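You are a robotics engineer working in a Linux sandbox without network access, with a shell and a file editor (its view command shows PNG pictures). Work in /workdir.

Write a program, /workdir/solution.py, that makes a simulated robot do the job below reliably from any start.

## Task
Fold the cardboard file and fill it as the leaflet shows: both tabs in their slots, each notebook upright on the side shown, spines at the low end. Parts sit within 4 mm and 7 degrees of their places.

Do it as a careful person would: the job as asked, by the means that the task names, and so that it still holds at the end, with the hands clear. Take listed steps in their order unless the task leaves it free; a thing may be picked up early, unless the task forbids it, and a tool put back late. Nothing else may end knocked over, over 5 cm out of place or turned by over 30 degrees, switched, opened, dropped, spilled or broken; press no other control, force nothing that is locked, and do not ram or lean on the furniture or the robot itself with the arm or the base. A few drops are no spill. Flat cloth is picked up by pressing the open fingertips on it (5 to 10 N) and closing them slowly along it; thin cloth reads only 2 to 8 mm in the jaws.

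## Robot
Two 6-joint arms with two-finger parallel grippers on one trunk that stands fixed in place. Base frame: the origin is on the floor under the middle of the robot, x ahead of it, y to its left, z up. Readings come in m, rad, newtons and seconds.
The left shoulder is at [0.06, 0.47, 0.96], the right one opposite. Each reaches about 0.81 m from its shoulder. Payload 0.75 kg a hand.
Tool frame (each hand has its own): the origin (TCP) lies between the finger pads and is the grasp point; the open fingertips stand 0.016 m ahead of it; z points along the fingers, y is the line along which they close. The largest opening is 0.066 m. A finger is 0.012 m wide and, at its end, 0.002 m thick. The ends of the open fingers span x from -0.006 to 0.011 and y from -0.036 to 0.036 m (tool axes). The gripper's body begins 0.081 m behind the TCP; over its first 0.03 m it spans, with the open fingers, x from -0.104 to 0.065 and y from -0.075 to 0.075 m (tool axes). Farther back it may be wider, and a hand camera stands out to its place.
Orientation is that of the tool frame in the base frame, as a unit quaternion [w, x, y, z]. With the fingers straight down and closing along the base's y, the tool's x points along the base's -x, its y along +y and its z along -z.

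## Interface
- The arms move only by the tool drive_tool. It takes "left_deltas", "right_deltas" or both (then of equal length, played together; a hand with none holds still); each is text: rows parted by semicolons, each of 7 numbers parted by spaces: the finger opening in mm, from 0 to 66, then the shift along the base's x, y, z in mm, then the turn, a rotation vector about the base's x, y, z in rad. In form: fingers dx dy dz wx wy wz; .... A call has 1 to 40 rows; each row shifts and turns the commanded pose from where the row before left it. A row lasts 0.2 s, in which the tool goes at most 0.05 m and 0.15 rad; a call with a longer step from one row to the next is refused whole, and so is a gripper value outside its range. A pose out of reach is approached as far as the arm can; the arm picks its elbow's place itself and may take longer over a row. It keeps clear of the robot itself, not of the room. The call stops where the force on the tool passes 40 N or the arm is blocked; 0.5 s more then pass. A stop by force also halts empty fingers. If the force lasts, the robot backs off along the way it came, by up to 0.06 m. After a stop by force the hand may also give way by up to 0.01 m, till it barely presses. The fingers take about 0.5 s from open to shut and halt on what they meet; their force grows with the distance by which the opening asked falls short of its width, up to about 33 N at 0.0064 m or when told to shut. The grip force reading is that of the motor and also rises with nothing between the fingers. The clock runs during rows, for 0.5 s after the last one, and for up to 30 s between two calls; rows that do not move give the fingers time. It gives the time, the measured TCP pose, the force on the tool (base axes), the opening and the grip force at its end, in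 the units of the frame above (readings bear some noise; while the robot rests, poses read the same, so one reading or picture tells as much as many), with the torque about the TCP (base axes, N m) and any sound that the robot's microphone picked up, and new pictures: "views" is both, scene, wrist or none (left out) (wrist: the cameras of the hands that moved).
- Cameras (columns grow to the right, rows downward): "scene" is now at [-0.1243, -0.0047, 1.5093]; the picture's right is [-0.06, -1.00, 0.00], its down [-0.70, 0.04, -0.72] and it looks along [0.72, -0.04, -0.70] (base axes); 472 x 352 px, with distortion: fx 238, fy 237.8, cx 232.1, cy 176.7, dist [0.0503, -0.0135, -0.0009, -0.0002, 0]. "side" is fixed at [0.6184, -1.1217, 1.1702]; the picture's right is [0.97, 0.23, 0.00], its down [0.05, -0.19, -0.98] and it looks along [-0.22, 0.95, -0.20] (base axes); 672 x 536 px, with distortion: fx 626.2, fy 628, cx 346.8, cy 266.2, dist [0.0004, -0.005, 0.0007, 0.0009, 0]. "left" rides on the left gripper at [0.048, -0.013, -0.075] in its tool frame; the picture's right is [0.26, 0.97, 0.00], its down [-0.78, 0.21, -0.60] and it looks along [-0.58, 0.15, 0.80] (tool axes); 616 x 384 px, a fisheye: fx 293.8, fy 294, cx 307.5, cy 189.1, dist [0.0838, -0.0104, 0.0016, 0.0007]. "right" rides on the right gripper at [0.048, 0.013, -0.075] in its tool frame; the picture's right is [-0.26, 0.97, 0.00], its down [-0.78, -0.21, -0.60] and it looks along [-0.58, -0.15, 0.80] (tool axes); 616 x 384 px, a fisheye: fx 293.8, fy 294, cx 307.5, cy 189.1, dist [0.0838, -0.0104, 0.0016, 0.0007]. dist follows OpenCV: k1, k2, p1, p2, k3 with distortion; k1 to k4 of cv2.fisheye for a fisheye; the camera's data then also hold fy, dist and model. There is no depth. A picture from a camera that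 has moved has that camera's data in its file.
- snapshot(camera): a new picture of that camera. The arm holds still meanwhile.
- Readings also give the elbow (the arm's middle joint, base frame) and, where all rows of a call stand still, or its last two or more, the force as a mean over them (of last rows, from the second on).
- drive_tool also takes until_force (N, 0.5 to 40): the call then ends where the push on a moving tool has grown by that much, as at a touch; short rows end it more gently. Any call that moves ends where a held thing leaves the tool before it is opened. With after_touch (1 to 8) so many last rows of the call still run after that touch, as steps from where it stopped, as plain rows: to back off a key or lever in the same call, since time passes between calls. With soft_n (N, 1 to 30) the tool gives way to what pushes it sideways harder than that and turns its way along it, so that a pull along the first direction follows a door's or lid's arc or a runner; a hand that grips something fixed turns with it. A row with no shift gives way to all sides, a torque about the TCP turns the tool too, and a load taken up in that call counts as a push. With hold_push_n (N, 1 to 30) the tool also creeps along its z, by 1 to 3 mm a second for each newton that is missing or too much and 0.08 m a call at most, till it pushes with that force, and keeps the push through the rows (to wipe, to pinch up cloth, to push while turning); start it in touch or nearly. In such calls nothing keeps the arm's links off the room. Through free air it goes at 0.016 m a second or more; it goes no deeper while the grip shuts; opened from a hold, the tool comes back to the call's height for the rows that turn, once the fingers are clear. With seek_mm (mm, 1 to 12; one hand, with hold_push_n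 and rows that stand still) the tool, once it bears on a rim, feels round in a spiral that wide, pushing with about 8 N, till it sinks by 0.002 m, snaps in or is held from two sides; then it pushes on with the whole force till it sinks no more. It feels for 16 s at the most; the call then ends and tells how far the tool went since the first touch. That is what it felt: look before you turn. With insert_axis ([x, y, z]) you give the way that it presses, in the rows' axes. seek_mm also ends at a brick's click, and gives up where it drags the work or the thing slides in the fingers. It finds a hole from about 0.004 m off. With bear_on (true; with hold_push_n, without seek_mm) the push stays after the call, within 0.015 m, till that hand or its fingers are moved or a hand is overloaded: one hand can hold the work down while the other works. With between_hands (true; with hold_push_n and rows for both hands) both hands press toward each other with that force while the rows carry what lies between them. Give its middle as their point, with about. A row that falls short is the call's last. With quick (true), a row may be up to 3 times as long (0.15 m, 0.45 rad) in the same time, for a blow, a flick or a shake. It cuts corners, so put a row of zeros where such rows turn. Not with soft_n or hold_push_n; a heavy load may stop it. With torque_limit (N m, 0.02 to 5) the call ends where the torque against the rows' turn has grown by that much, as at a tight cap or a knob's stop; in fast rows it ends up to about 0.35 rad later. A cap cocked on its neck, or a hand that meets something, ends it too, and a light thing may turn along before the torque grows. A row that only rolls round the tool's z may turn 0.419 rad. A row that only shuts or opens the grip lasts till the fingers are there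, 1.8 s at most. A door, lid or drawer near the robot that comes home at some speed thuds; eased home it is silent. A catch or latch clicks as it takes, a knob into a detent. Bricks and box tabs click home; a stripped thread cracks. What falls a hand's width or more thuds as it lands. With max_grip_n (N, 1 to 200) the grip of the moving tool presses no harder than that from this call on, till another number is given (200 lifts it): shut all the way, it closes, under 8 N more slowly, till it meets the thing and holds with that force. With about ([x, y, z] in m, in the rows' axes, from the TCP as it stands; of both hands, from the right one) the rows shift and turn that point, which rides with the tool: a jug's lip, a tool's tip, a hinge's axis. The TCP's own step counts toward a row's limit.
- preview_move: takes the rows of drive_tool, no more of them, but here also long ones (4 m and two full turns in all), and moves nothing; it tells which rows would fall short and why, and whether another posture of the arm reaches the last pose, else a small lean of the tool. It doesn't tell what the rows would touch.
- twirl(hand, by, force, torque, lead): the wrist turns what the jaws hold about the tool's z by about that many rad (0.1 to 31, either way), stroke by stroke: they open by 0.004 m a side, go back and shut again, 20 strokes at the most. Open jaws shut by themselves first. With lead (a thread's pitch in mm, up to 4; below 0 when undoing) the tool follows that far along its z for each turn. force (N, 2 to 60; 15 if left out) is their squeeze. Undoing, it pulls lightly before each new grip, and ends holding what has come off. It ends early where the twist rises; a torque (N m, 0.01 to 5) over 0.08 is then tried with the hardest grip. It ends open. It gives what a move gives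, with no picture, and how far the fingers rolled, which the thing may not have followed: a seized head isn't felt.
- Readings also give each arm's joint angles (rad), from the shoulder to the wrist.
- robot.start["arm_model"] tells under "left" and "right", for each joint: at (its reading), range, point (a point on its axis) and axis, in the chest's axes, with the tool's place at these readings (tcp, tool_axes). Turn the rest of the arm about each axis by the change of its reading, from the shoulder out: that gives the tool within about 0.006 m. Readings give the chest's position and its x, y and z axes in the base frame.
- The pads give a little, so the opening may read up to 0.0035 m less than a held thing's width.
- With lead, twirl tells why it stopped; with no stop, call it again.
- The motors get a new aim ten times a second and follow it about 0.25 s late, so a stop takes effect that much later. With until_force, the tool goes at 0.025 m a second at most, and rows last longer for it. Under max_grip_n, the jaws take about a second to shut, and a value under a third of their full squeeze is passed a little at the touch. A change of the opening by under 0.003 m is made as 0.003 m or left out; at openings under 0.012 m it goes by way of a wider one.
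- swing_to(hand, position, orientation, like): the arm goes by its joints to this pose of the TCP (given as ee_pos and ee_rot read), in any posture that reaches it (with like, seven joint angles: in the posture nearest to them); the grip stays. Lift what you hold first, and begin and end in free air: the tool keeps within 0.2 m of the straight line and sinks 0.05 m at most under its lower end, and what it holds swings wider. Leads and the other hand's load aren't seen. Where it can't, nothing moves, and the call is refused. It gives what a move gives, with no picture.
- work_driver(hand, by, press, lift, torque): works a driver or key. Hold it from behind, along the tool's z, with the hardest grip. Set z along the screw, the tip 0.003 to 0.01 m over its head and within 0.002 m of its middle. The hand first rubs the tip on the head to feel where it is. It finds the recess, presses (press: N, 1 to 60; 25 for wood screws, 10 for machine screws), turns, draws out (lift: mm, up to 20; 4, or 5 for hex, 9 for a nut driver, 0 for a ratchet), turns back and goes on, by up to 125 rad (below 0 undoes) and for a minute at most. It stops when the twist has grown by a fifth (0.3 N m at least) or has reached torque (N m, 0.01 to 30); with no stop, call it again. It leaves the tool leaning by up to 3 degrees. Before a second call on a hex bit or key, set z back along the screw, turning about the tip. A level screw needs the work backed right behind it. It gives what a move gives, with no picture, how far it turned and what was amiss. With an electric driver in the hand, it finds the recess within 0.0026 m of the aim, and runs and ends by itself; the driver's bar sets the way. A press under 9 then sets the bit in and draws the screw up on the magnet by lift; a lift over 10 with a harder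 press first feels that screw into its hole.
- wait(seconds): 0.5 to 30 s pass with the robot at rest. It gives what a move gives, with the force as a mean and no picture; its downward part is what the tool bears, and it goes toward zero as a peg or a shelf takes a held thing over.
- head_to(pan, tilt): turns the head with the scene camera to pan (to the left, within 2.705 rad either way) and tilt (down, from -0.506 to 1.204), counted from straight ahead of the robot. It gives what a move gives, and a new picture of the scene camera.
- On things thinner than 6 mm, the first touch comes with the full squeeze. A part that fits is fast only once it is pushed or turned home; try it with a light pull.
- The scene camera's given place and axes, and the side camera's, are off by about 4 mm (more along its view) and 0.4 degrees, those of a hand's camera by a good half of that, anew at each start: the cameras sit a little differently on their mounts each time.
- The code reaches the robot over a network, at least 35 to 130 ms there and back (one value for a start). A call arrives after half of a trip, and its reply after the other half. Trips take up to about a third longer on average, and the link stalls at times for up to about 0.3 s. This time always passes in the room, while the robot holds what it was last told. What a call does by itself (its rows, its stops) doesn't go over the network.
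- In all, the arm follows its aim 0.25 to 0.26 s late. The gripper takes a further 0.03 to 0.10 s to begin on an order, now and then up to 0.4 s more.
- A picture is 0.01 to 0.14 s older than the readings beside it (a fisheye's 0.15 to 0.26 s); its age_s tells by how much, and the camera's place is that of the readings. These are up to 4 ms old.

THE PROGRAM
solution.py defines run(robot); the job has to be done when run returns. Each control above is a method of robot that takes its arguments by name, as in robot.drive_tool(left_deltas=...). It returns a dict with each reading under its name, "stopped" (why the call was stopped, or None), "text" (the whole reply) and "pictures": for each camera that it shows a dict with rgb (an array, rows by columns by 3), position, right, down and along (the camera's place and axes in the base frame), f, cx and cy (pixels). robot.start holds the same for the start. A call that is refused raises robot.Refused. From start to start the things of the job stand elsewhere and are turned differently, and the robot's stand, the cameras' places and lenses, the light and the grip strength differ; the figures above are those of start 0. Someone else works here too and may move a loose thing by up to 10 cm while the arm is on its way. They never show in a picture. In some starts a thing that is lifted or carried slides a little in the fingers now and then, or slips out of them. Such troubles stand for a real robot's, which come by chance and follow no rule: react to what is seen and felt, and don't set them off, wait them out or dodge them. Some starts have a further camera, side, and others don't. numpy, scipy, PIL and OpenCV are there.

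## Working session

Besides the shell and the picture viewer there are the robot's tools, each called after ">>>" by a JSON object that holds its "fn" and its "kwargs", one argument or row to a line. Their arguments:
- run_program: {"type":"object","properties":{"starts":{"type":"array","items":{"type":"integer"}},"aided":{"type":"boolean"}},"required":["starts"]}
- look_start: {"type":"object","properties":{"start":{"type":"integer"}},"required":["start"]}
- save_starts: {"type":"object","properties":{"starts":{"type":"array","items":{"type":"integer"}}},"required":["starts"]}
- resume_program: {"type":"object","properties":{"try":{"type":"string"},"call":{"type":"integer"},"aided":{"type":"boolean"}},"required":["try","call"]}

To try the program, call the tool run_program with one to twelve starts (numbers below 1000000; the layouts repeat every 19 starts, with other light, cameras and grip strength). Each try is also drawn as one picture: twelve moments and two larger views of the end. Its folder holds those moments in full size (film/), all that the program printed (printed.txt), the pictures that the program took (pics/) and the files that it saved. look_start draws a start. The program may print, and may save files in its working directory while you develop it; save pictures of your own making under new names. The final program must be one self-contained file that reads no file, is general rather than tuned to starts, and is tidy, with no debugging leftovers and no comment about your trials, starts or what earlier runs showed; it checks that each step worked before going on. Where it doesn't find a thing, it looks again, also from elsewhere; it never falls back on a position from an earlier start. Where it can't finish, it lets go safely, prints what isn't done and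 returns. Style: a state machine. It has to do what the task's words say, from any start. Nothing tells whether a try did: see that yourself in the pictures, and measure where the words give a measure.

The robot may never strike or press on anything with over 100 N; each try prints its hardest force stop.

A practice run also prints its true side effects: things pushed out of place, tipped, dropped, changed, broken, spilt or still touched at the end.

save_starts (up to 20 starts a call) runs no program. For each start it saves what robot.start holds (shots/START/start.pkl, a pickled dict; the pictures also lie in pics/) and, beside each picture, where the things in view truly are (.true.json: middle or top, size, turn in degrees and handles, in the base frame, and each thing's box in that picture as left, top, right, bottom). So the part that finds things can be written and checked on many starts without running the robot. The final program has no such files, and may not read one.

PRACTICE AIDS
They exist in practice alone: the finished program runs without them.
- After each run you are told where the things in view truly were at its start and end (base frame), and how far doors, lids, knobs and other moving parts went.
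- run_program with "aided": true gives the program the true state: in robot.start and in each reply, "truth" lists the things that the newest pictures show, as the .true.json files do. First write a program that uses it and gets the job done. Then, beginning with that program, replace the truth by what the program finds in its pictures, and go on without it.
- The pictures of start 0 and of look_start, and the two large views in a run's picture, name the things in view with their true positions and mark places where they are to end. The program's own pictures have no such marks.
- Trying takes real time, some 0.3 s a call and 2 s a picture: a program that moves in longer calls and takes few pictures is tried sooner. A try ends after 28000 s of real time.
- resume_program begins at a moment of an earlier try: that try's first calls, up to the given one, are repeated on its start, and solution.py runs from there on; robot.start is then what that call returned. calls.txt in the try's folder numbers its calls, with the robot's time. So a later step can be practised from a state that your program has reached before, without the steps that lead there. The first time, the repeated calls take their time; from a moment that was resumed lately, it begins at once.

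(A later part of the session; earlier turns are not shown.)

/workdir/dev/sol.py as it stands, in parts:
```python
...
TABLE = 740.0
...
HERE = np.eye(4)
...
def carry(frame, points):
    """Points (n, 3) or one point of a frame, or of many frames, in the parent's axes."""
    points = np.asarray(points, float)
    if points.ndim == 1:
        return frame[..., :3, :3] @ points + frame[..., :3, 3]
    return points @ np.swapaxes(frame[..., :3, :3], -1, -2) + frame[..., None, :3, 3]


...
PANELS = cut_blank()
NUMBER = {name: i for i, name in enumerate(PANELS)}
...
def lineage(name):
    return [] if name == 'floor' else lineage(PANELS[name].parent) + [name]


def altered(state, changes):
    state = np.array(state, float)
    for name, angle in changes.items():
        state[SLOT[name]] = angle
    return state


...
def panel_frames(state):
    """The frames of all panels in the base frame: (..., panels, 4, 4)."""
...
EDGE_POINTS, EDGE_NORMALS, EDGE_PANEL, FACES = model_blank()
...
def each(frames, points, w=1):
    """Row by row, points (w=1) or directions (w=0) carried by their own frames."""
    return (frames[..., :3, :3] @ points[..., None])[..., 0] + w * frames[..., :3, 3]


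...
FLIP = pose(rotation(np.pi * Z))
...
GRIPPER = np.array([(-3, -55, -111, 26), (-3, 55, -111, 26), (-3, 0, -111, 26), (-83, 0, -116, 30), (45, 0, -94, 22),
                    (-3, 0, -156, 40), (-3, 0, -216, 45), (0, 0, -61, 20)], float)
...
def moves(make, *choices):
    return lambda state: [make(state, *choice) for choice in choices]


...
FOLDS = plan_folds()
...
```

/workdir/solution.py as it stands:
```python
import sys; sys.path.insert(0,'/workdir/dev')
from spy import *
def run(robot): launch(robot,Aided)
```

View /workdir/runs/069_start17/film.png

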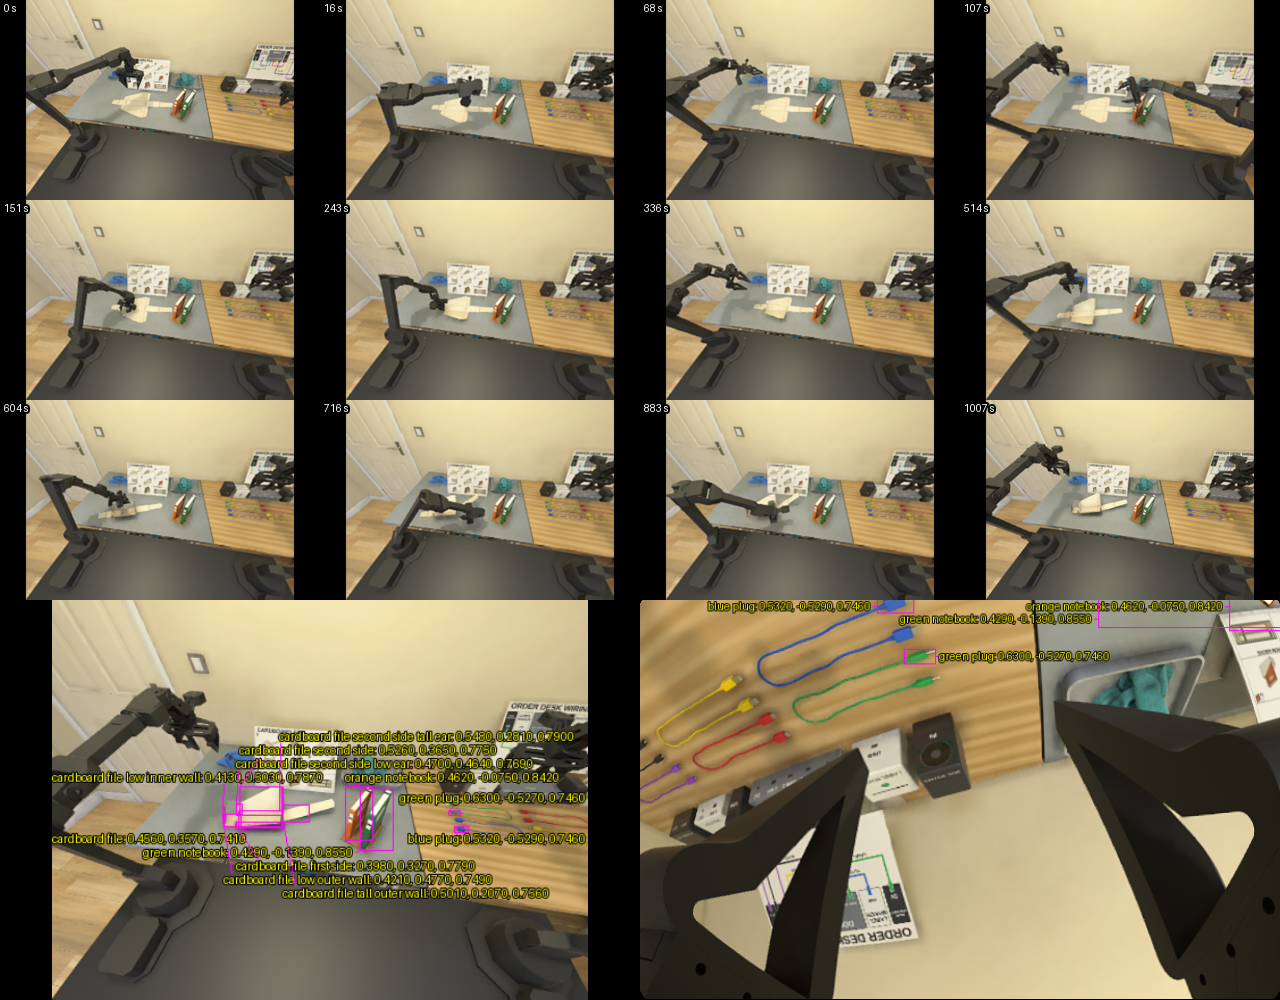

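```bash
cd /workdir; for r in 04{6,7,8,9} 05{0,1,2,3}; do grep -l "pitched" runs/${r}*/out.txt 2>/dev/null; done; for f in $(grep -l pitched runs/0*/out.txt | tail -3); do echo $f; grep -B6 -A3 pitched $f | grep -v "^variant\|^margin" | cut -c1-170 | tail -22; done; grep -h "pitch(" runs/0[45]*/solution.py 2>/dev/null | sort -u | tail -5 | cut -c1-250
```

```text
runs/048_start5/out.txt
runs/051_start5/out.txt
runs/053_start5/out.txt
runs/048_start5/out.txt
  grip {'sste': 57, 'ss': 51, 'fste': 52, 'fs': 52, 'ssle': 72, 'fsle': 59, 'liw': 1} [441. 323. 740.] [-109.    0.    0.] op 2.0 [-4.7 -0.4  5.2]
      tip [ 65.6 -87.4  79. ] err [ 2.  -0.1 -0.7  0.1 -0.6 -0.2]
  half {'sste': 57, 'tow': 49, 'ss': 51, 'fste': 71, 'fs': 76, 'ssle': 72, 'fsle': 59, 'liw': 1} [431. 292. 814.] [-105.   49.   -0.] op 2.0 [-5.5  5.9  4.1]
      tip [ 63.9 -54.2  97.2] err [ 2.3 -0.1  3.1 -0.4 -0.6  0.2]
  pitched {'sste': 92, 'tow': 92, 'ss': 46, 'twt': 1, 'fste': 95, 'fs': 71, 'ssle': 72, 'fsle': 59, 'liw': 1} [415. 228. 839.] [ 79.  88. 180.] op 2.0 [-8.6 14.2 28.2]
      tip [ 61.  -61.7  95.3] err [ 5.2 -2.  20.9 -0.1 -1.5  0. ]
done {'sste': 57, 'tow': 32, 'ss': 46, 'fste': 54, 'fs': 52, 'ssle': 72, 'fsle': 59, 'liw': 1} [440. 334. 740.] [-106.    0.   -0.] op 36.0 [-1.9 -1.7 -3.4]
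MARK tow 65 298.0
  grip {'sste': 57, 'tow': 33, 'ss': 46, 'fste': 51, 'fs': 47, 'ssle': 72, 'fsle': 59, 'liw': 1} [403. 285. 742.] [-92.  -0.   4.] op 0.0 [ 0.2 -2.7  0.9]
      tip [ -4.3 -65.7  79.2] err [-0.6  0.4 -0.7  0.1 -0.1 -0.2]
  half {'sste': 57, 'tow': 33, 'ss': 46, 'fste': 51, 'fs': 47, 'ssle': 72, 'fsle': 59, 'liw': 1} [405. 283. 740.] [-91.   0.  -0.] op 0.0 [-6.   1.4 -2.3]
      tip [-125.9    3.5  190.6] err [ 0.6 -0.9  0.1  0.2 -0.  -0.1]
  pitched {'sste': 57, 'tow': 33, 'ss': 46, 'fste': 51, 'fs': 47, 'ssle': 72, 'fsle': 59, 'liw': 1} [405. 283. 740.] [-91.   0.  -0.] op 0.0 [-7.2 -4.5  0.6]
      tip [-278.8   41.6  148.9] err [-0.6 -0.8  1.1 -0.  -0.2  0.1]
done {'sste': 57, 'tow': 34, 'ss': 46, 'fste': 51, 'fs': 46, 'ssle': 72, 'fsle': 59, 'liw': 1} [399. 283. 740.] [-88.   0.  -0.] op 36.0 [ 0.2  1.4 -4.5]
MARK low 80 324.4
runs/051_start5/out.txt
  grip {'ssle': 74, 'fsle': 70, 'ss': 49, 'fs': 49, 'fste': 75} [435. 270. 740.] [-100.   -0.   -0.] op 2.0 [-3.2  4.1  8. ]
      tip [  1.3 -74.7  59. ] err [ 2.  -1.8  0.1 -0.4 -0.4  0.3]
  half {'ssle': 74, 'low': 50, 'fsle': 72, 'ss': 49, 'fs': 76, 'fste': 75, 'tow': -1} [442. 307. 816.] [-101.  -50.   -2.] op 2.0 [-6.  -0.5  1.4]
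      tip [  1.1 -47.8  71.5] err [ 0.5 -2.2  1.6  0.  -0.4 -0.6]
  pitched {'ssle': 96, 'low': 94, 'lwt': 6, 'liw': 4, 'fsle': 108, 'ss': 49, 'fs': 58, 'fste': 75, 'tow': -1} [456. 385. 849.] [ 78. -74. 161.] op 2.0 [-5.3  1.2 17.1]
      tip [  0.2 -71.   63. ] err [ 3.2  4.1 11.5 -1.  -0.7  0.6]
done {'ssle': 75, 'low': 49, 'lwt': 1, 'liw': 1, 'fsle': 74, 'ss': 49, 'fs': 51, 'fste': 75} [433. 270. 740.] [-100.    0.   -0.] op 36.0 [-0.4  1.9 -4.9]
move 0.16 -> [   0.44    0.3  -110.  ] 0.42 231
--
  grip {'ssle': 75, 'low': 46, 'fsle': 73, 'ss': 49, 'fs': 47, 'fste': 75} [439. 280. 741.] [-109.    0.    2.] op 2.7 [-2.2  1.1  7.5]
      tip [ 51.5 -98.2  78.5] err [ 0.2 -0.5 -0.1 -0.3 -0.6 -0.1]
  half {'ssle': 75, 'low': 41, 'fsle': 77, 'ss': 33, 'fs': 86, 'sste': 11, 'fste': 80, 'tow': 50} [425. 242. 819.] [-103.   48.   15.] op 2.0 [-10.4   3.   17.2]
      tip [ 50.6 -35.6 106.4] err [  2.  -11.   18.9  -2.5  -1.3  -0. ]
  TEXT ['stopped in row 13 (left hand): the force on the tool passed its limit at 40 N (the readings are from after the stop); the commanded pose is now the measured one'
  pitched {'ssle': 75, 'low': 44, 'fsle': 75, 'ss': 16, 'fs': 59, 'sste': 48, 'fste': 89, 'tow': 89, 'twt': 2, 'tiw': 2} [413. 202. 851.] [ 35.  84. 125.] op 2.0 [ 3.2 -8
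      tip [ 52.3 -83.2  91.9] err [0. 0. 0. 0. 0. 0.]
done {'ssle': 75, 'low': 44, 'fsle': 74, 'ss': 18, 'fs': 51, 'sste': 21, 'fste': 76, 'tow': 45} [434. 280. 740.] [-110.   -0.    0.] op 35.7 [-2.8 -0.9 -4.7]
MARK walls 107 388.2
runs/053_start5/out.txt
  grip {'ssle': 75, 'fsle': 70, 'ss': 50, 'fs': 49, 'sste': 76, 'fste': 75, 'tow': 6} [438. 298. 740.] [-109.   -0.   -0.] op 2.0 [-4.8  2.   7.2]
      tip [ 65.6 -90.9  76.7] err [ 1.5 -0.1 -0.7  0.1 -1.  -0. ]
  half {'ssle': 75, 'fsle': 70, 'ss': 50, 'fs': 78, 'sste': 76, 'fste': 75, 'tow': 53} [426. 263. 818.] [-108.   53.    0.] op 1.7 [-5.3  5.4  5.7]
      tip [ 63.1 -49.8  98.6] err [ 2.5 -0.8  3.1 -0.4 -0.2  0.1]
  pitched {'ssle': 75, 'fsle': 70, 'ss': 50, 'fs': 57, 'sste': 93, 'fste': 109, 'tow': 92, 'tiw': 1} [416. 209. 839.] [  92.   88. -180.] op 2.0 [-8.3 16.8 32.5]
      tip [ 61.1 -83.9  86.2] err [ 7.8 -4.2 29.5 -0.5 -2.1 -0.2]
done {'ssle': 75, 'fsle': 70, 'ss': 49, 'fs': 49, 'sste': 79, 'fste': 75, 'tow': 39} [438. 313. 740.] [-105.    0.   -0.] op 36.0 [-2.1 -0.5 -5.2]
    F,a=perform(b,F,a,lambda a:[pitch(a,s,-1,x,g,100,t=80) for x,g in ((0,20),(70,45)) for s in (-1,1)])
    F,a=perform(b,F,a,lambda a:[pitch(a,s,-1,x,g,105,t=80) for x,g in ((0,20),(70,45)) for s in (-1,1)])
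    F,a=perform(b,F,a,lambda a:[pitch(a,s,-1,x,g,108,t=80) for x,g in ((0,20),(70,45)) for s in (-1,1)],verbose=False)
    F,a=perform(b,F,a,lambda a:[pitch(a,s,1,66,g,100,t=80) for s in (-1,1) for g in (55,65)])
    F,a=perform(b,F,a,lambda a:[pitch(a,s,1,66,g,105,t=80) for s in (-1,1) for g in (55,65)])
```

```bash
cd /workdir; cat > dev/gap1.py <<'E'
from cal1 import *
st=np.zeros(15)
for i,f in enumerate(FOLDS):
    fr=panel_frames(st); P=each(fr[EDGE_PANEL],EDGE_POINTS)-TABLE*Z; txt=''
    moved=[n for n in PANELS if any(k in lineage(n) for k in f.result)] if 'raise' not in f.name else []
    keep=~np.isin(EDGE_PANEL,[NUMBER[n] for n in moved])
    for k,m in enumerate(f.moves(st)[:6]):
        path=m.path()
        if 'raise' in f.name: path=path[:3]
        g=[]
        for T in (HERE,FLIP):
            d=np.linalg.norm(carry(path@T,GRIPPER[:,:3])[:,:,None]-P[keep],axis=-1)-GRIPPER[:,3:]
            j=np.unravel_index(d.argmin(),d.shape); g.append('%.0f'%d.min()+('b%d%s'%(j[1],''.join(map(str,list(PANELS)[EDGE_PANEL[keep][j[2]]]))) if d.min()<12 else ''))
        txt+=' | '+','.join(g)
    print(i,f.name,txt); st=altered(st,f.result)
E
python3 dev/gap1.py; python3 dev/show.py 069_start17 scene 3 1 >/dev/null; python3 - <<'E'
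import cv2,numpy as np
ims=[cv2.imread('/workdir/runs/069_start17/film/'+f) for f in ('02_68s.png','07_514s.png','11_1007s.png','06_336s.png')]
print(ims[0].shape)
h,w=ims[0].shape[:2]
cv2.imwrite('/workdir/dev/a.png',np.hstack([cv2.resize(i[int(h*.15):int(h*.55),int(w*.17):int(w*.47)],(330,330),interpolation=cv2.INTER_CUBIC) for i in ims]))
E
```

```text
0 lift the first low ear  | 41,41
1 crease the first low ear  | 32,29 | 39,41 | 20,18
2 lift the first side  | 36,21 | 10b4inner-1,5b3inner-1 | 50,49 | 42,32 | 22,12b3inner-1 | 51,51
3 crease the first tall ear  | 16,17 | 19,17 | 5b3outer1,24 | 21,22 | 16,17 | 19,17
4 lift the second low ear  | 41,41
5 crease the second low ear  | 29,32 | 41,39 | 18,20
6 lift the second side  | 21,36 | 5b3inner-1,10b4inner-1 | 49,50 | 32,42 | 12b3inner-1,22 | 51,51
7 crease the second tall ear  | 17,16 | 17,19 | 24,5b3outer1 | 22,21 | 17,16 | 17,19
8 fold the first side  | 108,108 | 102,102 | 98,74 | 98,99 | 100,100 | 102,102
9 fold the second side  | 70,71 | 65,63 | 60,65 | 57,54 | 70,71 | 65,63
10 raise the tall wall  | 6b7side-1,-3b3side-1 | -3b3side1,6b7side1 | -9b4side-1,-26b3side-1 | -26b3side1,-9b4side1 | 6b7side-1,-3b3side-1 | -3b3side1,6b7side1
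11 raise the low wall  | 2b7side-1,2b4side-1 | 2b4side1,2b7side1 | 9b7side-1,9b7side-1 | 9b7side1,9b7side1 | 2b7side-1,2b4side-1 | 2b4side1,2b7side1
12 curl the low wall  | 35,38 | 35,38
13 latch the low wall  | 27,27 | 27,27
14 crease the tall wall  | 33,28 | 28,33 | 74,70 | 70,74 | 11b1side-1,6b0side-1 | 6b1side1,11b0side1
15 curl the tall wall  | 26,12b3inner-1 | 26,12b3inner-1 | 17,12b3outer-1
16 latch the tall wall  | 17,17 | 17,17 | 17,17
17 stand the first side  | 49,41 | 80,65 | 26,7b4inner1 | 44,20 | 10b7inner1,-3b4top1 | 36,36
18 stand the second side  | 41,42 | 45,45 | 7b4inner1,26 | 20,43 | -3b4top1,10b7inner1 | 36,36
(400, 640, 3)
```

View /workdir/dev/a.png

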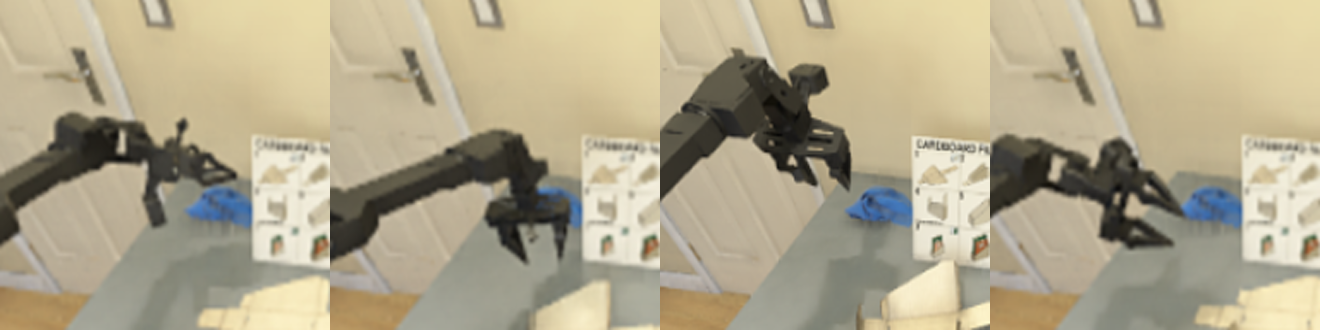

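```bash
cd /workdir; tail -8 runs/053_start5/solution.py | cut -c1-220; grep -A26 "MARK walls" runs/053_start5/out.txt | sed "s/'ssle.*'tow': [0-9]*,\?//" | cut -c1-200; grep -n "def curl" -A14 dev/ops_old.py | cut -c1-260
```

```text
    b.mark('sides')
    F,a=perform(b,F,a,lambda a:[pitch(a,s,1,66,g,105,t=80) for s in (-1,1) for g in (55,65)])
    F,a=perform(b,F,a,lambda a:[pitch(a,s,-1,x,g,108,t=80) for x,g in ((0,20),(70,45)) for s in (-1,1)],verbose=False)
    b.mark('walls')
    F,a=perform(b,F,a,lambda a:[curl(a,-1)]); b.mark('lowcurl')
    F,a=perform(b,F,a,lambda a:[pinch(a,-1)]); b.mark('low')
    F,a=perform(b,F,a,lambda a:[curl(a,1)],verbose=False); b.mark('tallcurl')
    F,a=perform(b,F,a,lambda a:[pinch(a,1)]); b.mark('tall')
MARK walls 103 386.6
variant 0
margin 0.66 0 0
  pinched {} [436. 313. 740.] [-106.    0.   -0.] op 53.0 [-1.2 -0.5  1.2]
      tip [-161.1   -0.7   75. ] err [-0.4 -0.8 -1.4 -0.  -0.2  0. ]
  bent {} [435. 309. 740.] [-106.    0.   -0.] op 53.0 [-4.8  3.2  0.7]
      tip [-82.4   1.   97.1] err [ 0.9  0.5  1.3 -0.2 -0.1  0. ]
  curl 180 {} [436. 308. 740.] [-106.   -0.    0.] op 53.4 [ 1.8 -0.6  5.2]
      tip [-59.6   1.6  60.4] err [ 3.2  1.   2.3 -0.  -0.5 -0.1]
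  curl 220 {} [434. 309. 740.] [-106.   -0.    0.] op 53.4 [ 3.5 -1.   5.4]
      tip [-66.6   1.9  32.6] err [ 1.5  0.6  2.6  0.3 -0.7 -0.3]
  curl 240 {} [434. 309. 740.] [-106.   -0.    0.] op 53.4 [-1.7 -1.8 14.4]
      tip [-76.7   1.9  25.8] err [ 1.9  0.1  6.2  0.3 -0.4 -0.2]
done {} [434. 309. 740.] [-106.   -0.    0.] op 66.0 [ 0.1  1.5 -3.8]
MARK lowcurl 123 409.9
variant 0
margin 0.73 0 0
  down {} [434. 309. 740.] [-106.    0.    0.] op 51.3 [ 2.  -0.5  4. ]
      tip [-123.     1.    41.5] err [ 0.9 -0.1  0.4 -0.  -0.2 -0.3]
  dragged {} [426. 283. 740.] [-106.   -0.   -0.] op 51.3 [ 6.1 -1.4 -1.6]
      tip [-88.8   0.6  40.2] err [ 0.   0.9 -1.1  0.2 -0.1  0.2]
  deep {} [425. 284. 740.] [-106.    0.   -0.] op 48.6 [0.2 0.6 2.7]
      tip [-88.2  -0.1   6.1] err [-1.5  1.  -1.1  0.2  0.2  0.1]
  closing {} [429. 293. 742.] [-106.    1.   -0.] op 42.2 [-5.8 -0.8  5.2]
      tip [-86.    0.1   4. ] err [-2.2 -2.4 -0.6 -0.3  0.3 -0. ]
  shut {} [429. 293. 742.] [-106.    1.    0.] op 21.4 [-3.5  1.8  2.6]
      tip [-89.1  -0.2   4.3] err [-1.   1.2 -0.4 -0.   0.2 -0. ]
96:def curl(a,e,lean=118,end=235,p0=None,p1=None,h1=88):
97-    n='lt'[e>0]; h=np.array([a.get(n+k,0) for k in ('ow','wt','iw')]); s=48 if e>0 else 40; d0=sum(h); p0=max(d0,50) if p0 is None else p0; p1=min(145,p0+118-d0) if p1 is None else p1; d1=d0+p1-p0
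98-    def P(h,pitch): x,z=chainxz(e,*h,s)-(6*cs(pitch) if sum(h)>10 else 0); return xz(e,x,z,pitch)
99-    op=Op().go(back(P(h,p0),70),op=66).go(back(P(h,p0),12)).go(P(h,p0),v=0.006).do('grip',0,max_grip_n=22).do('show','pinched')
100-    H=lambda d:np.array([min(d-2*min(d/5,12),h1),*[(d-min(d-2*min(d/5,12),h1))/2]*2])
101-    for ts in ((.15,.3,.45,.6),(.7,.8),(.9,1)): op.go(*[up(P(H(d0+(d1-d0)*t),p0+(p1-p0)*t),4) for t in ts]).do('show','bent')
102-    op.do('grip',0,max_grip_n=12); mid=lambda d:(92,d-92-min(10,(d-92)/2),min(10,(d-92)/2))
103-    op.go(P(mid(d1+12),p1)).do('show','in').go(*[P(mid(d),p) for d,p in zip(np.linspace(d1+12,180,4)[1:],np.linspace(p1,lean,4)[1:])],v=0.012).do('show','level')
104-    op.go(*[P(mid(d),lean) for d in np.linspace(180,end,5)[1:]],v=0.012).do('show','curled').do('wait',1.5).do('grip',66)
105-    return op.go(P(mid(215),lean),P(mid(180),lean),P(mid(150),lean),up(back(P(mid(150),lean),40),20))
106-def pinch(a,e,drag=25):
107-    n='lt'[e>0]; h=[a.get(n+k,0) for k in ('ow','wt','iw')]; L=122.4 if e>0 else 59.6; d=50 if e>0 else 36; w=d+14; xa,za=chainxz(e,h[0],0,0,-6.9)
108-    P=lambda x,z,w=w:xz(e,x+14-w/2,z,90,None); x1=97-drag; S=74 if e>0 else 46; f0=np.degrees(np.arccos((w-11)/S)); fs=np.linspace(f0,88,9); ws=S*np.cos(np.radians(fs))+11; zs=L-4-S*np.sin(np.radians(fs))
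109-    op=Op().go(P(xa,za+d+45),op=w).do('grip',w,max_grip_n=200).go(P(xa,za-0.15*d),v=0.01).do('show','down').go(P(x1,L-0.5*d),v=0.01).do('show','dragged').go(P(x1,zs[0]),v=0.008).do('show','deep')
110-    for k in (slice(1,4),slice(4,7),slice(7,9)): op.go(*[P(x1-10*(w-o)/w,z,o) for o,z in zip(ws[k],zs[k])],op=ws[k],v=1).do('show','closing')
```

```bash
cd /workdir; wc -l src/*.py dev/spy.py; cat src/10_base.py src/20_kin.py src/30_card.py
```

```text
  114 src/10_base.py
   66 src/20_kin.py
  152 src/30_card.py
  101 src/40_view.py
   77 src/50_room.py
  157 src/55_arm.py
  114 src/57_cal.py
  334 src/60_moves.py
   41 src/65_books.py
   95 src/70_plan.py
  177 src/80_job.py
  113 dev/spy.py
 1541 total
"""Fold the cardboard file and stand both notebooks in it, as the leaflet shows.

Lengths are in mm, joint angles in rad, the angles of the card in degrees.
"""
import re
from collections import Counter, namedtuple
from copy import copy
from functools import partial

import cv2
import numpy as np
from scipy.ndimage import gaussian_filter, map_coordinates
from scipy.spatial.transform import Rotation

TABLE = 740.0
X, Y, Z = np.eye(3)
HERE = np.eye(4)


class Trouble(Exception):
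    """A step could not be done or did not work."""


# ---------------------------------------------------------------- geometry

def unit(v):
    v = np.asarray(v, float)
    return v / np.maximum(np.linalg.norm(v, axis=-1, keepdims=True), 1e-12)


def cs(degrees):
    return np.array([np.cos(np.radians(degrees)), np.sin(np.radians(degrees))])


def rotation(vector):
    vector = np.asarray(vector, float)
    return Rotation.from_rotvec(vector.reshape(-1, 3)).as_matrix().reshape(*vector.shape, 3)


def turn_between(a, b):
    return Rotation.from_matrix(b[:3, :3] @ a[:3, :3].T).as_rotvec()


def pose(axes=np.eye(3), origin=(0, 0, 0)):
    axes, origin = np.asarray(axes, float), np.asarray(origin, float)
    out = np.zeros(np.broadcast_shapes(axes.shape[:-2], origin.shape[:-1]) + (4, 4))
    out[..., :3, :3], out[..., :3, 3], out[..., 3, 3] = axes, origin, 1
    return out


def shift(x=0.0, y=0.0, z=0.0):
    return pose(origin=(x, y, z))


def inverse(frame):
    return np.linalg.inv(frame)


def carry(frame, points):
    """Points (n, 3) or one point of a frame, or of many frames, in the parent's axes."""
    points = np.asarray(points, float)
    if points.ndim == 1:
        return frame[..., :3, :3] @ points + frame[..., :3, 3]
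    return points @ np.swapaxes(frame[..., :3, :3], -1, -2) + frame[..., None, :3, 3]


def hinge(point, axis, degrees):
    axes = rotation(np.multiply.outer(np.radians(degrees), np.asarray(axis, float)))
    return pose(axes, point - axes @ np.asarray(point, float))


def twist(v):
    return pose(rotation(v[3:]), v[:3])


def untwist(frame):
    return np.r_[frame[:3, 3], turn_between(HERE, frame)]


def on_table(spot):
    """The frame of a thing that stands at x, y and is turned by so many degrees."""
    spot = np.asarray(spot, float)
    origin = np.stack([spot[..., 0], spot[..., 1], spot[..., 0] * 0 + TABLE], -1)
    return pose(rotation(np.multiply.outer(np.radians(spot[..., 2]), Z)), origin)


def spot_of(frame):
    return np.stack([frame[..., 0, 3], frame[..., 1, 3], np.degrees(np.arctan2(frame[..., 1, 0], frame[..., 0, 0]))], -1)


def grid(*ranges):
    return np.stack(np.meshgrid(*ranges, indexing='ij'), -1).reshape(-1, len(ranges))


def blend(a, b, t):
    axes = rotation(np.multiply.outer(t, turn_between(a, b))) @ a[:3, :3]
    return pose(axes, a[:3, 3] + np.multiply.outer(t, b[:3, 3] - a[:3, 3]))


def fill_in(start, goals, step, angle):
    """The poses after start, through the goals, at most a step and an angle apart."""
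    path = []
    for goal in goals:
        far = np.linalg.norm(goal[:3, 3] - start[:3, 3]) / step
        n = max(1, int(np.ceil(max(far, np.linalg.norm(turn_between(start, goal)) / angle))))
        path.extend(blend(start, goal, np.arange(1, n + 1) / n))
        start = goal
    return path


def box_distance(points, frame, half):
    out = abs((points - frame[:3, 3]) @ frame[:3, :3]) - half
    return np.linalg.norm(np.maximum(out, 0), axis=-1) + np.minimum(out.max(-1), 0)


# -------------------------------------------------------------- kinematics

SHOULDER = {'left': np.array([60., 470, 960]), 'right': np.array([60., -470, 960])}
SENSE = {'left': np.array([-1., 1, 1, -1, 1, -1]), 'right': np.ones(6)}
LOWEST = np.array([-3.05, -1.815, 0.035, -3.05, -1.83, -3.05])
HIGHEST = np.array([3.05, 1.22, 3.106, 3.05, 2.199, 3.05])
UPPER_ARM, KINK, FOREARM, HAND = np.hypot(300, 60), np.arctan2(60, 300), 300.0, 199.7


def chain(side, joints):
    """The tool's pose, and each joint's axis and a point on it."""
    q = joints * SENSE[side]
    turns = rotation(q[:, None] * [Z, Y, Y, Z, Y, Z])
    r = [turns[0]]
    for turn in turns[1:]:
        r.append(r[-1] @ turn)
    elbow = SHOULDER[side] + r[1] @ [60, 0, 300]
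    wrist = elbow + FOREARM * r[2][:, 2]
    axes = np.array([Z, r[0][:, 1], r[0][:, 1], r[2][:, 2], r[3][:, 1], r[4][:, 2]])
    points = np.array([SHOULDER[side], SHOULDER[side], elbow, wrist, wrist, wrist])
    return pose(r[5], wrist + HAND * r[5][:, 2]), axes * SENSE[side][:, None], points


def forward(side, joints):
    return chain(side, joints)[0]


def jacobian(side, joints):
    tool, axes, points = chain(side, joints)
    return np.cross(axes, tool[:3, 3] - points).T


def weight_torque(side, joints):
    """What the arm's own weight asks of each joint, in N m."""
    tool, axes, points = chain(side, joints)
    masses = ((2, 0.6 * points[2] + 0.4 * points[1], 0.8), (3, (points[3] + points[2]) / 2, 0.75),
              (6, carry(tool, (-15, 0, -130)), 0.9))
    torque = np.zeros(6)
    for n, at, kg in masses:
        torque[:n] += (axes[:n] * np.cross(at - points[:n], -9.81e-3 * kg * Z)).sum(1)
    return torque


def bend(reach, height):
    """Shoulder and elbow angles that put the wrist so far from the shoulder."""
    cosine = (reach ** 2 + height ** 2 - UPPER_ARM ** 2 - FOREARM ** 2) / (2 * UPPER_ARM * FOREARM)
    elbow = np.arccos(np.clip(cosine, -1, 1))
    lean = np.arctan2(reach, height) - np.arctan2(FOREARM * np.sin(elbow), UPPER_ARM + FOREARM * np.cos(elbow))
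    return lean - KINK, elbow + KINK


def solve(side, tools):
    """Joint angles for tool poses, for both postures of the wrist: (2, ..., 6)."""
    axes = tools[..., :3, :3]
    wrist = tools[..., :3, 3] - HAND * axes[..., 2] - SHOULDER[side]
    pan = np.arctan2(wrist[..., 1], wrist[..., 0])
    lean, elbow = bend(np.hypot(wrist[..., 0], wrist[..., 1]), wrist[..., 2])
    c1, s1, c, s = np.cos(pan), np.sin(pan), np.cos(lean + elbow), np.sin(lean + elbow)
    rows = [[c1 * c, s1 * c, -s], [-s1, c1, 0 * s], [c1 * s, s1 * s, c]]
    w = np.stack([np.stack(row, -1) for row in rows], -2) @ axes
    pitch = np.arccos(np.clip(w[..., 2, 2], -1, 1))
    return SENSE[side] * np.stack([np.stack(
        [pan, lean, elbow, np.arctan2(k * w[..., 1, 2], k * w[..., 0, 2]), k * pitch,
         np.arctan2(k * w[..., 2, 1], -k * w[..., 2, 0])], -1) for k in (1, -1)])


# ---------------------------------------------------------------- the file
# Its frame: the origin under the middle of the floor, x to the tall end, y to the second side.
# Its state: x, y and turn on the table, then the angle of each crease.

FIRST, SECOND, LOW, TALL = -1, 1, -1, 1
CARD = 3.0
Panel = namedtuple('Panel', 'parent point axis outline')
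WALL_X = {TALL: (97.2, 218.1, 225.0, 343.8), LOW: (97.2, 155.4, 162.2, 218.3)}
EAR_X, EAR_TIP, SIDE_Y = 94.0, 121.5, 31.5


def band(x0, x1, w0, w1):
    return np.array([(x0, -w0), (x1, -w1), (x1, w1), (x0, w0)])


def side_top(x):
    return min(152.7, 89.3 + (x + EAR_X) * 63.4 / 152.5)


def cut_blank():
    panels = {'floor': Panel(None, None, None, band(-97.2, 97.2, SIDE_Y, SIDE_Y))}
    for s in (FIRST, SECOND):
        outline = [(-EAR_X, SIDE_Y), (-EAR_X, 89.3), (58.5, 152.7), (EAR_X, 152.7), (EAR_X, SIDE_Y)]
        panels['side', s] = Panel('floor', (0, s * SIDE_Y, CARD / 2), s * X, np.array(outline) * (1, s))
        for e, root, tip in ((LOW, 87.5, 75.5), (TALL, 149.5, 138.7)):
            outline = [(EAR_X, 35), (EAR_X, root), (EAR_TIP, tip), (EAR_TIP, 39), (EAR_TIP - 4, 35)]
            panels['ear', s, e] = Panel(('side', s), (e * EAR_X, 0, CARD / 2), -e * Y, np.array(outline) * (e, s))
    for e, x in WALL_X.items():
        parent = 'floor'
        for i, (part, w0, w1) in enumerate((('outer', 33, 33), ('top', 28.7, 28.7), ('inner', 28.8, 25.6))):
            panels[part, e] = Panel(parent, (e * x[i], 0, CARD / 2), -e * Y, band(e * x[i], e * x[i + 1], w0, w1))
            parent = part, e
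    return panels


PANELS = cut_blank()
NUMBER = {name: i for i, name in enumerate(PANELS)}
SLOT = {name: i + 2 for name, i in NUMBER.items() if i}


def lineage(name):
    return [] if name == 'floor' else lineage(PANELS[name].parent) + [name]


def altered(state, changes):
    state = np.array(state, float)
    for name, angle in changes.items():
        state[SLOT[name]] = angle
    return state


def panel_frame(name, state):
    """Takes a point of the flat blank to where this panel has it, in the file's frame."""
    frame = HERE
    for link in lineage(name):
        frame = frame @ hinge(PANELS[link].point, PANELS[link].axis, state[..., SLOT[link]])
    return frame


def panel_frames(state):
    """The frames of all panels in the base frame: (..., panels, 4, 4)."""
    frames = {'floor': on_table(state[..., :3])}
    for name, slot in SLOT.items():
        panel = PANELS[name]
        frames[name] = frames[panel.parent] @ hinge(panel.point, panel.axis, state[..., slot])
    return np.stack(list(frames.values()), -3)


def edges_of(outline):
    """Start, direction, outward normal and length of each edge of a convex outline."""
    for a, b in zip(outline, np.roll(outline, -1, 0)):
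        along = unit(b - a)
        out = np.array([along[1], -along[0]])
        yield a, along, out * np.sign(out @ (a - outline.mean(0))), np.linalg.norm(b - a)


def model_blank(spacing=4.0):
    """Points along all edges with their outward normals and panels, and the faces of each panel."""
    points, normals, owners, faces = [], [], [], []
    for i, panel in enumerate(PANELS.values()):
        planes = [(0, 0, -1, 0), (0, 0, 1, -CARD)]
        for a, along, out, length in edges_of(panel.outline):
            planes.append((*out, 0, -out @ a))
            n = int((length - 3) / spacing)
            for t in (np.arange(n) - (n - 1) / 2) * spacing + length / 2:
                points.append((*(a + t * along), CARD / 2))
                normals.append((*out, 0))
                owners.append(i)
        faces.append((planes + planes)[:7])
    return np.array(points), np.array(normals), np.array(owners), np.array(faces, float)


EDGE_POINTS, EDGE_NORMALS, EDGE_PANEL, FACES = model_blank()
MOVED_BY = np.array([[link in lineage(name) for link in SLOT] for name in PANELS])
HINGE_POINTS = np.array([PANELS[name].point for name in SLOT])
HINGE_AXES = np.array([PANELS[name].axis for name in SLOT])


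def each(frames, points, w=1):
    """Row by row, points (w=1) or directions (w=0) carried by their own frames."""
    return (frames[..., :3, :3] @ points[..., None])[..., 0] + w * frames[..., :3, 3]


def shape_of(state):
    """Points all over the file, in its own frame."""
    return each(panel_frames(np.r_[0, 0, 0, state[3:]])[EDGE_PANEL], EDGE_POINTS)[::7] - TABLE * Z


def cast(frames, eye, rays):
    """The first panel that each unit ray meets (-1 for none), and how far away."""
    planes = (FACES @ inverse(frames)).reshape(-1, 4)
    slope = (planes[:, :3] @ rays.T).reshape(len(PANELS), 7, -1)
    t = -(planes @ np.append(eye, 1)).reshape(-1, 7, 1) / np.where(slope == 0, 1e-9, slope)
    enter, leave = np.where(slope < 0, t, 0).max(1), np.where(slope >= 0, t, np.inf).min(1)
    depth = np.where(enter < leave, enter, np.inf)
    return np.where(np.isfinite(depth.min(0)), depth.argmin(0), -1), depth.min(0)


Contour = namedtuple('Contour', 'points across panel outer')


def contour(state, eye):
    """The edges of the card that show from a point; outer ones have no card behind them."""
    frames = panel_frames(state)
    own = frames[EDGE_PANEL]
    points, out, face = each(own, EDGE_POINTS), each(own, EDGE_NORMALS, 0), own[:, :3, 2]
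    across = unit(np.cross(np.cross(face, out), points - eye))
    across *= np.sign((across * out).sum(1))[:, None]
    points = points + CARD / 2 * np.sign((across * face).sum(1))[:, None] * face
    far = np.linalg.norm(points - eye, axis=1)
    _, depth = cast(frames, eye, unit(points - 0.3 * across - eye))
    behind, depth_behind = cast(frames, eye, unit(points + 3.5 * across - eye))
    folded = abs((frames[behind, :3, 2] * face).sum(1)) < 0.87
    inner = (behind != EDGE_PANEL) & (folded | (depth_behind > far + 15)) & (depth_behind > far - 4)
    seen = (depth > far - 5) & ((behind < 0) | inner)
    return Contour(points[seen], across[seen], EDGE_PANEL[seen], behind[seen] < 0)


def state_slopes(state, edge):
    """How far each edge point moves across itself for a unit change of each figure of the state."""
    frames = panel_frames(state)
    pivots = np.vstack([frames[0, :3, 3], each(frames[1:], HINGE_POINTS)])
    axes = np.vstack([Z, each(frames[1:], HINGE_AXES, 0)])
    slopes = np.radians(turning(edge, axes, pivots))
    slopes[:, 1:] *= MOVED_BY[edge.panel]
    return np.hstack([edge.across[:, :2], slopes])


def turning(edge, axes, pivots):
    return (np.cross(axes, edge.points[:, None] - pivots) * edge.across[:, None]).sum(-1)
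```

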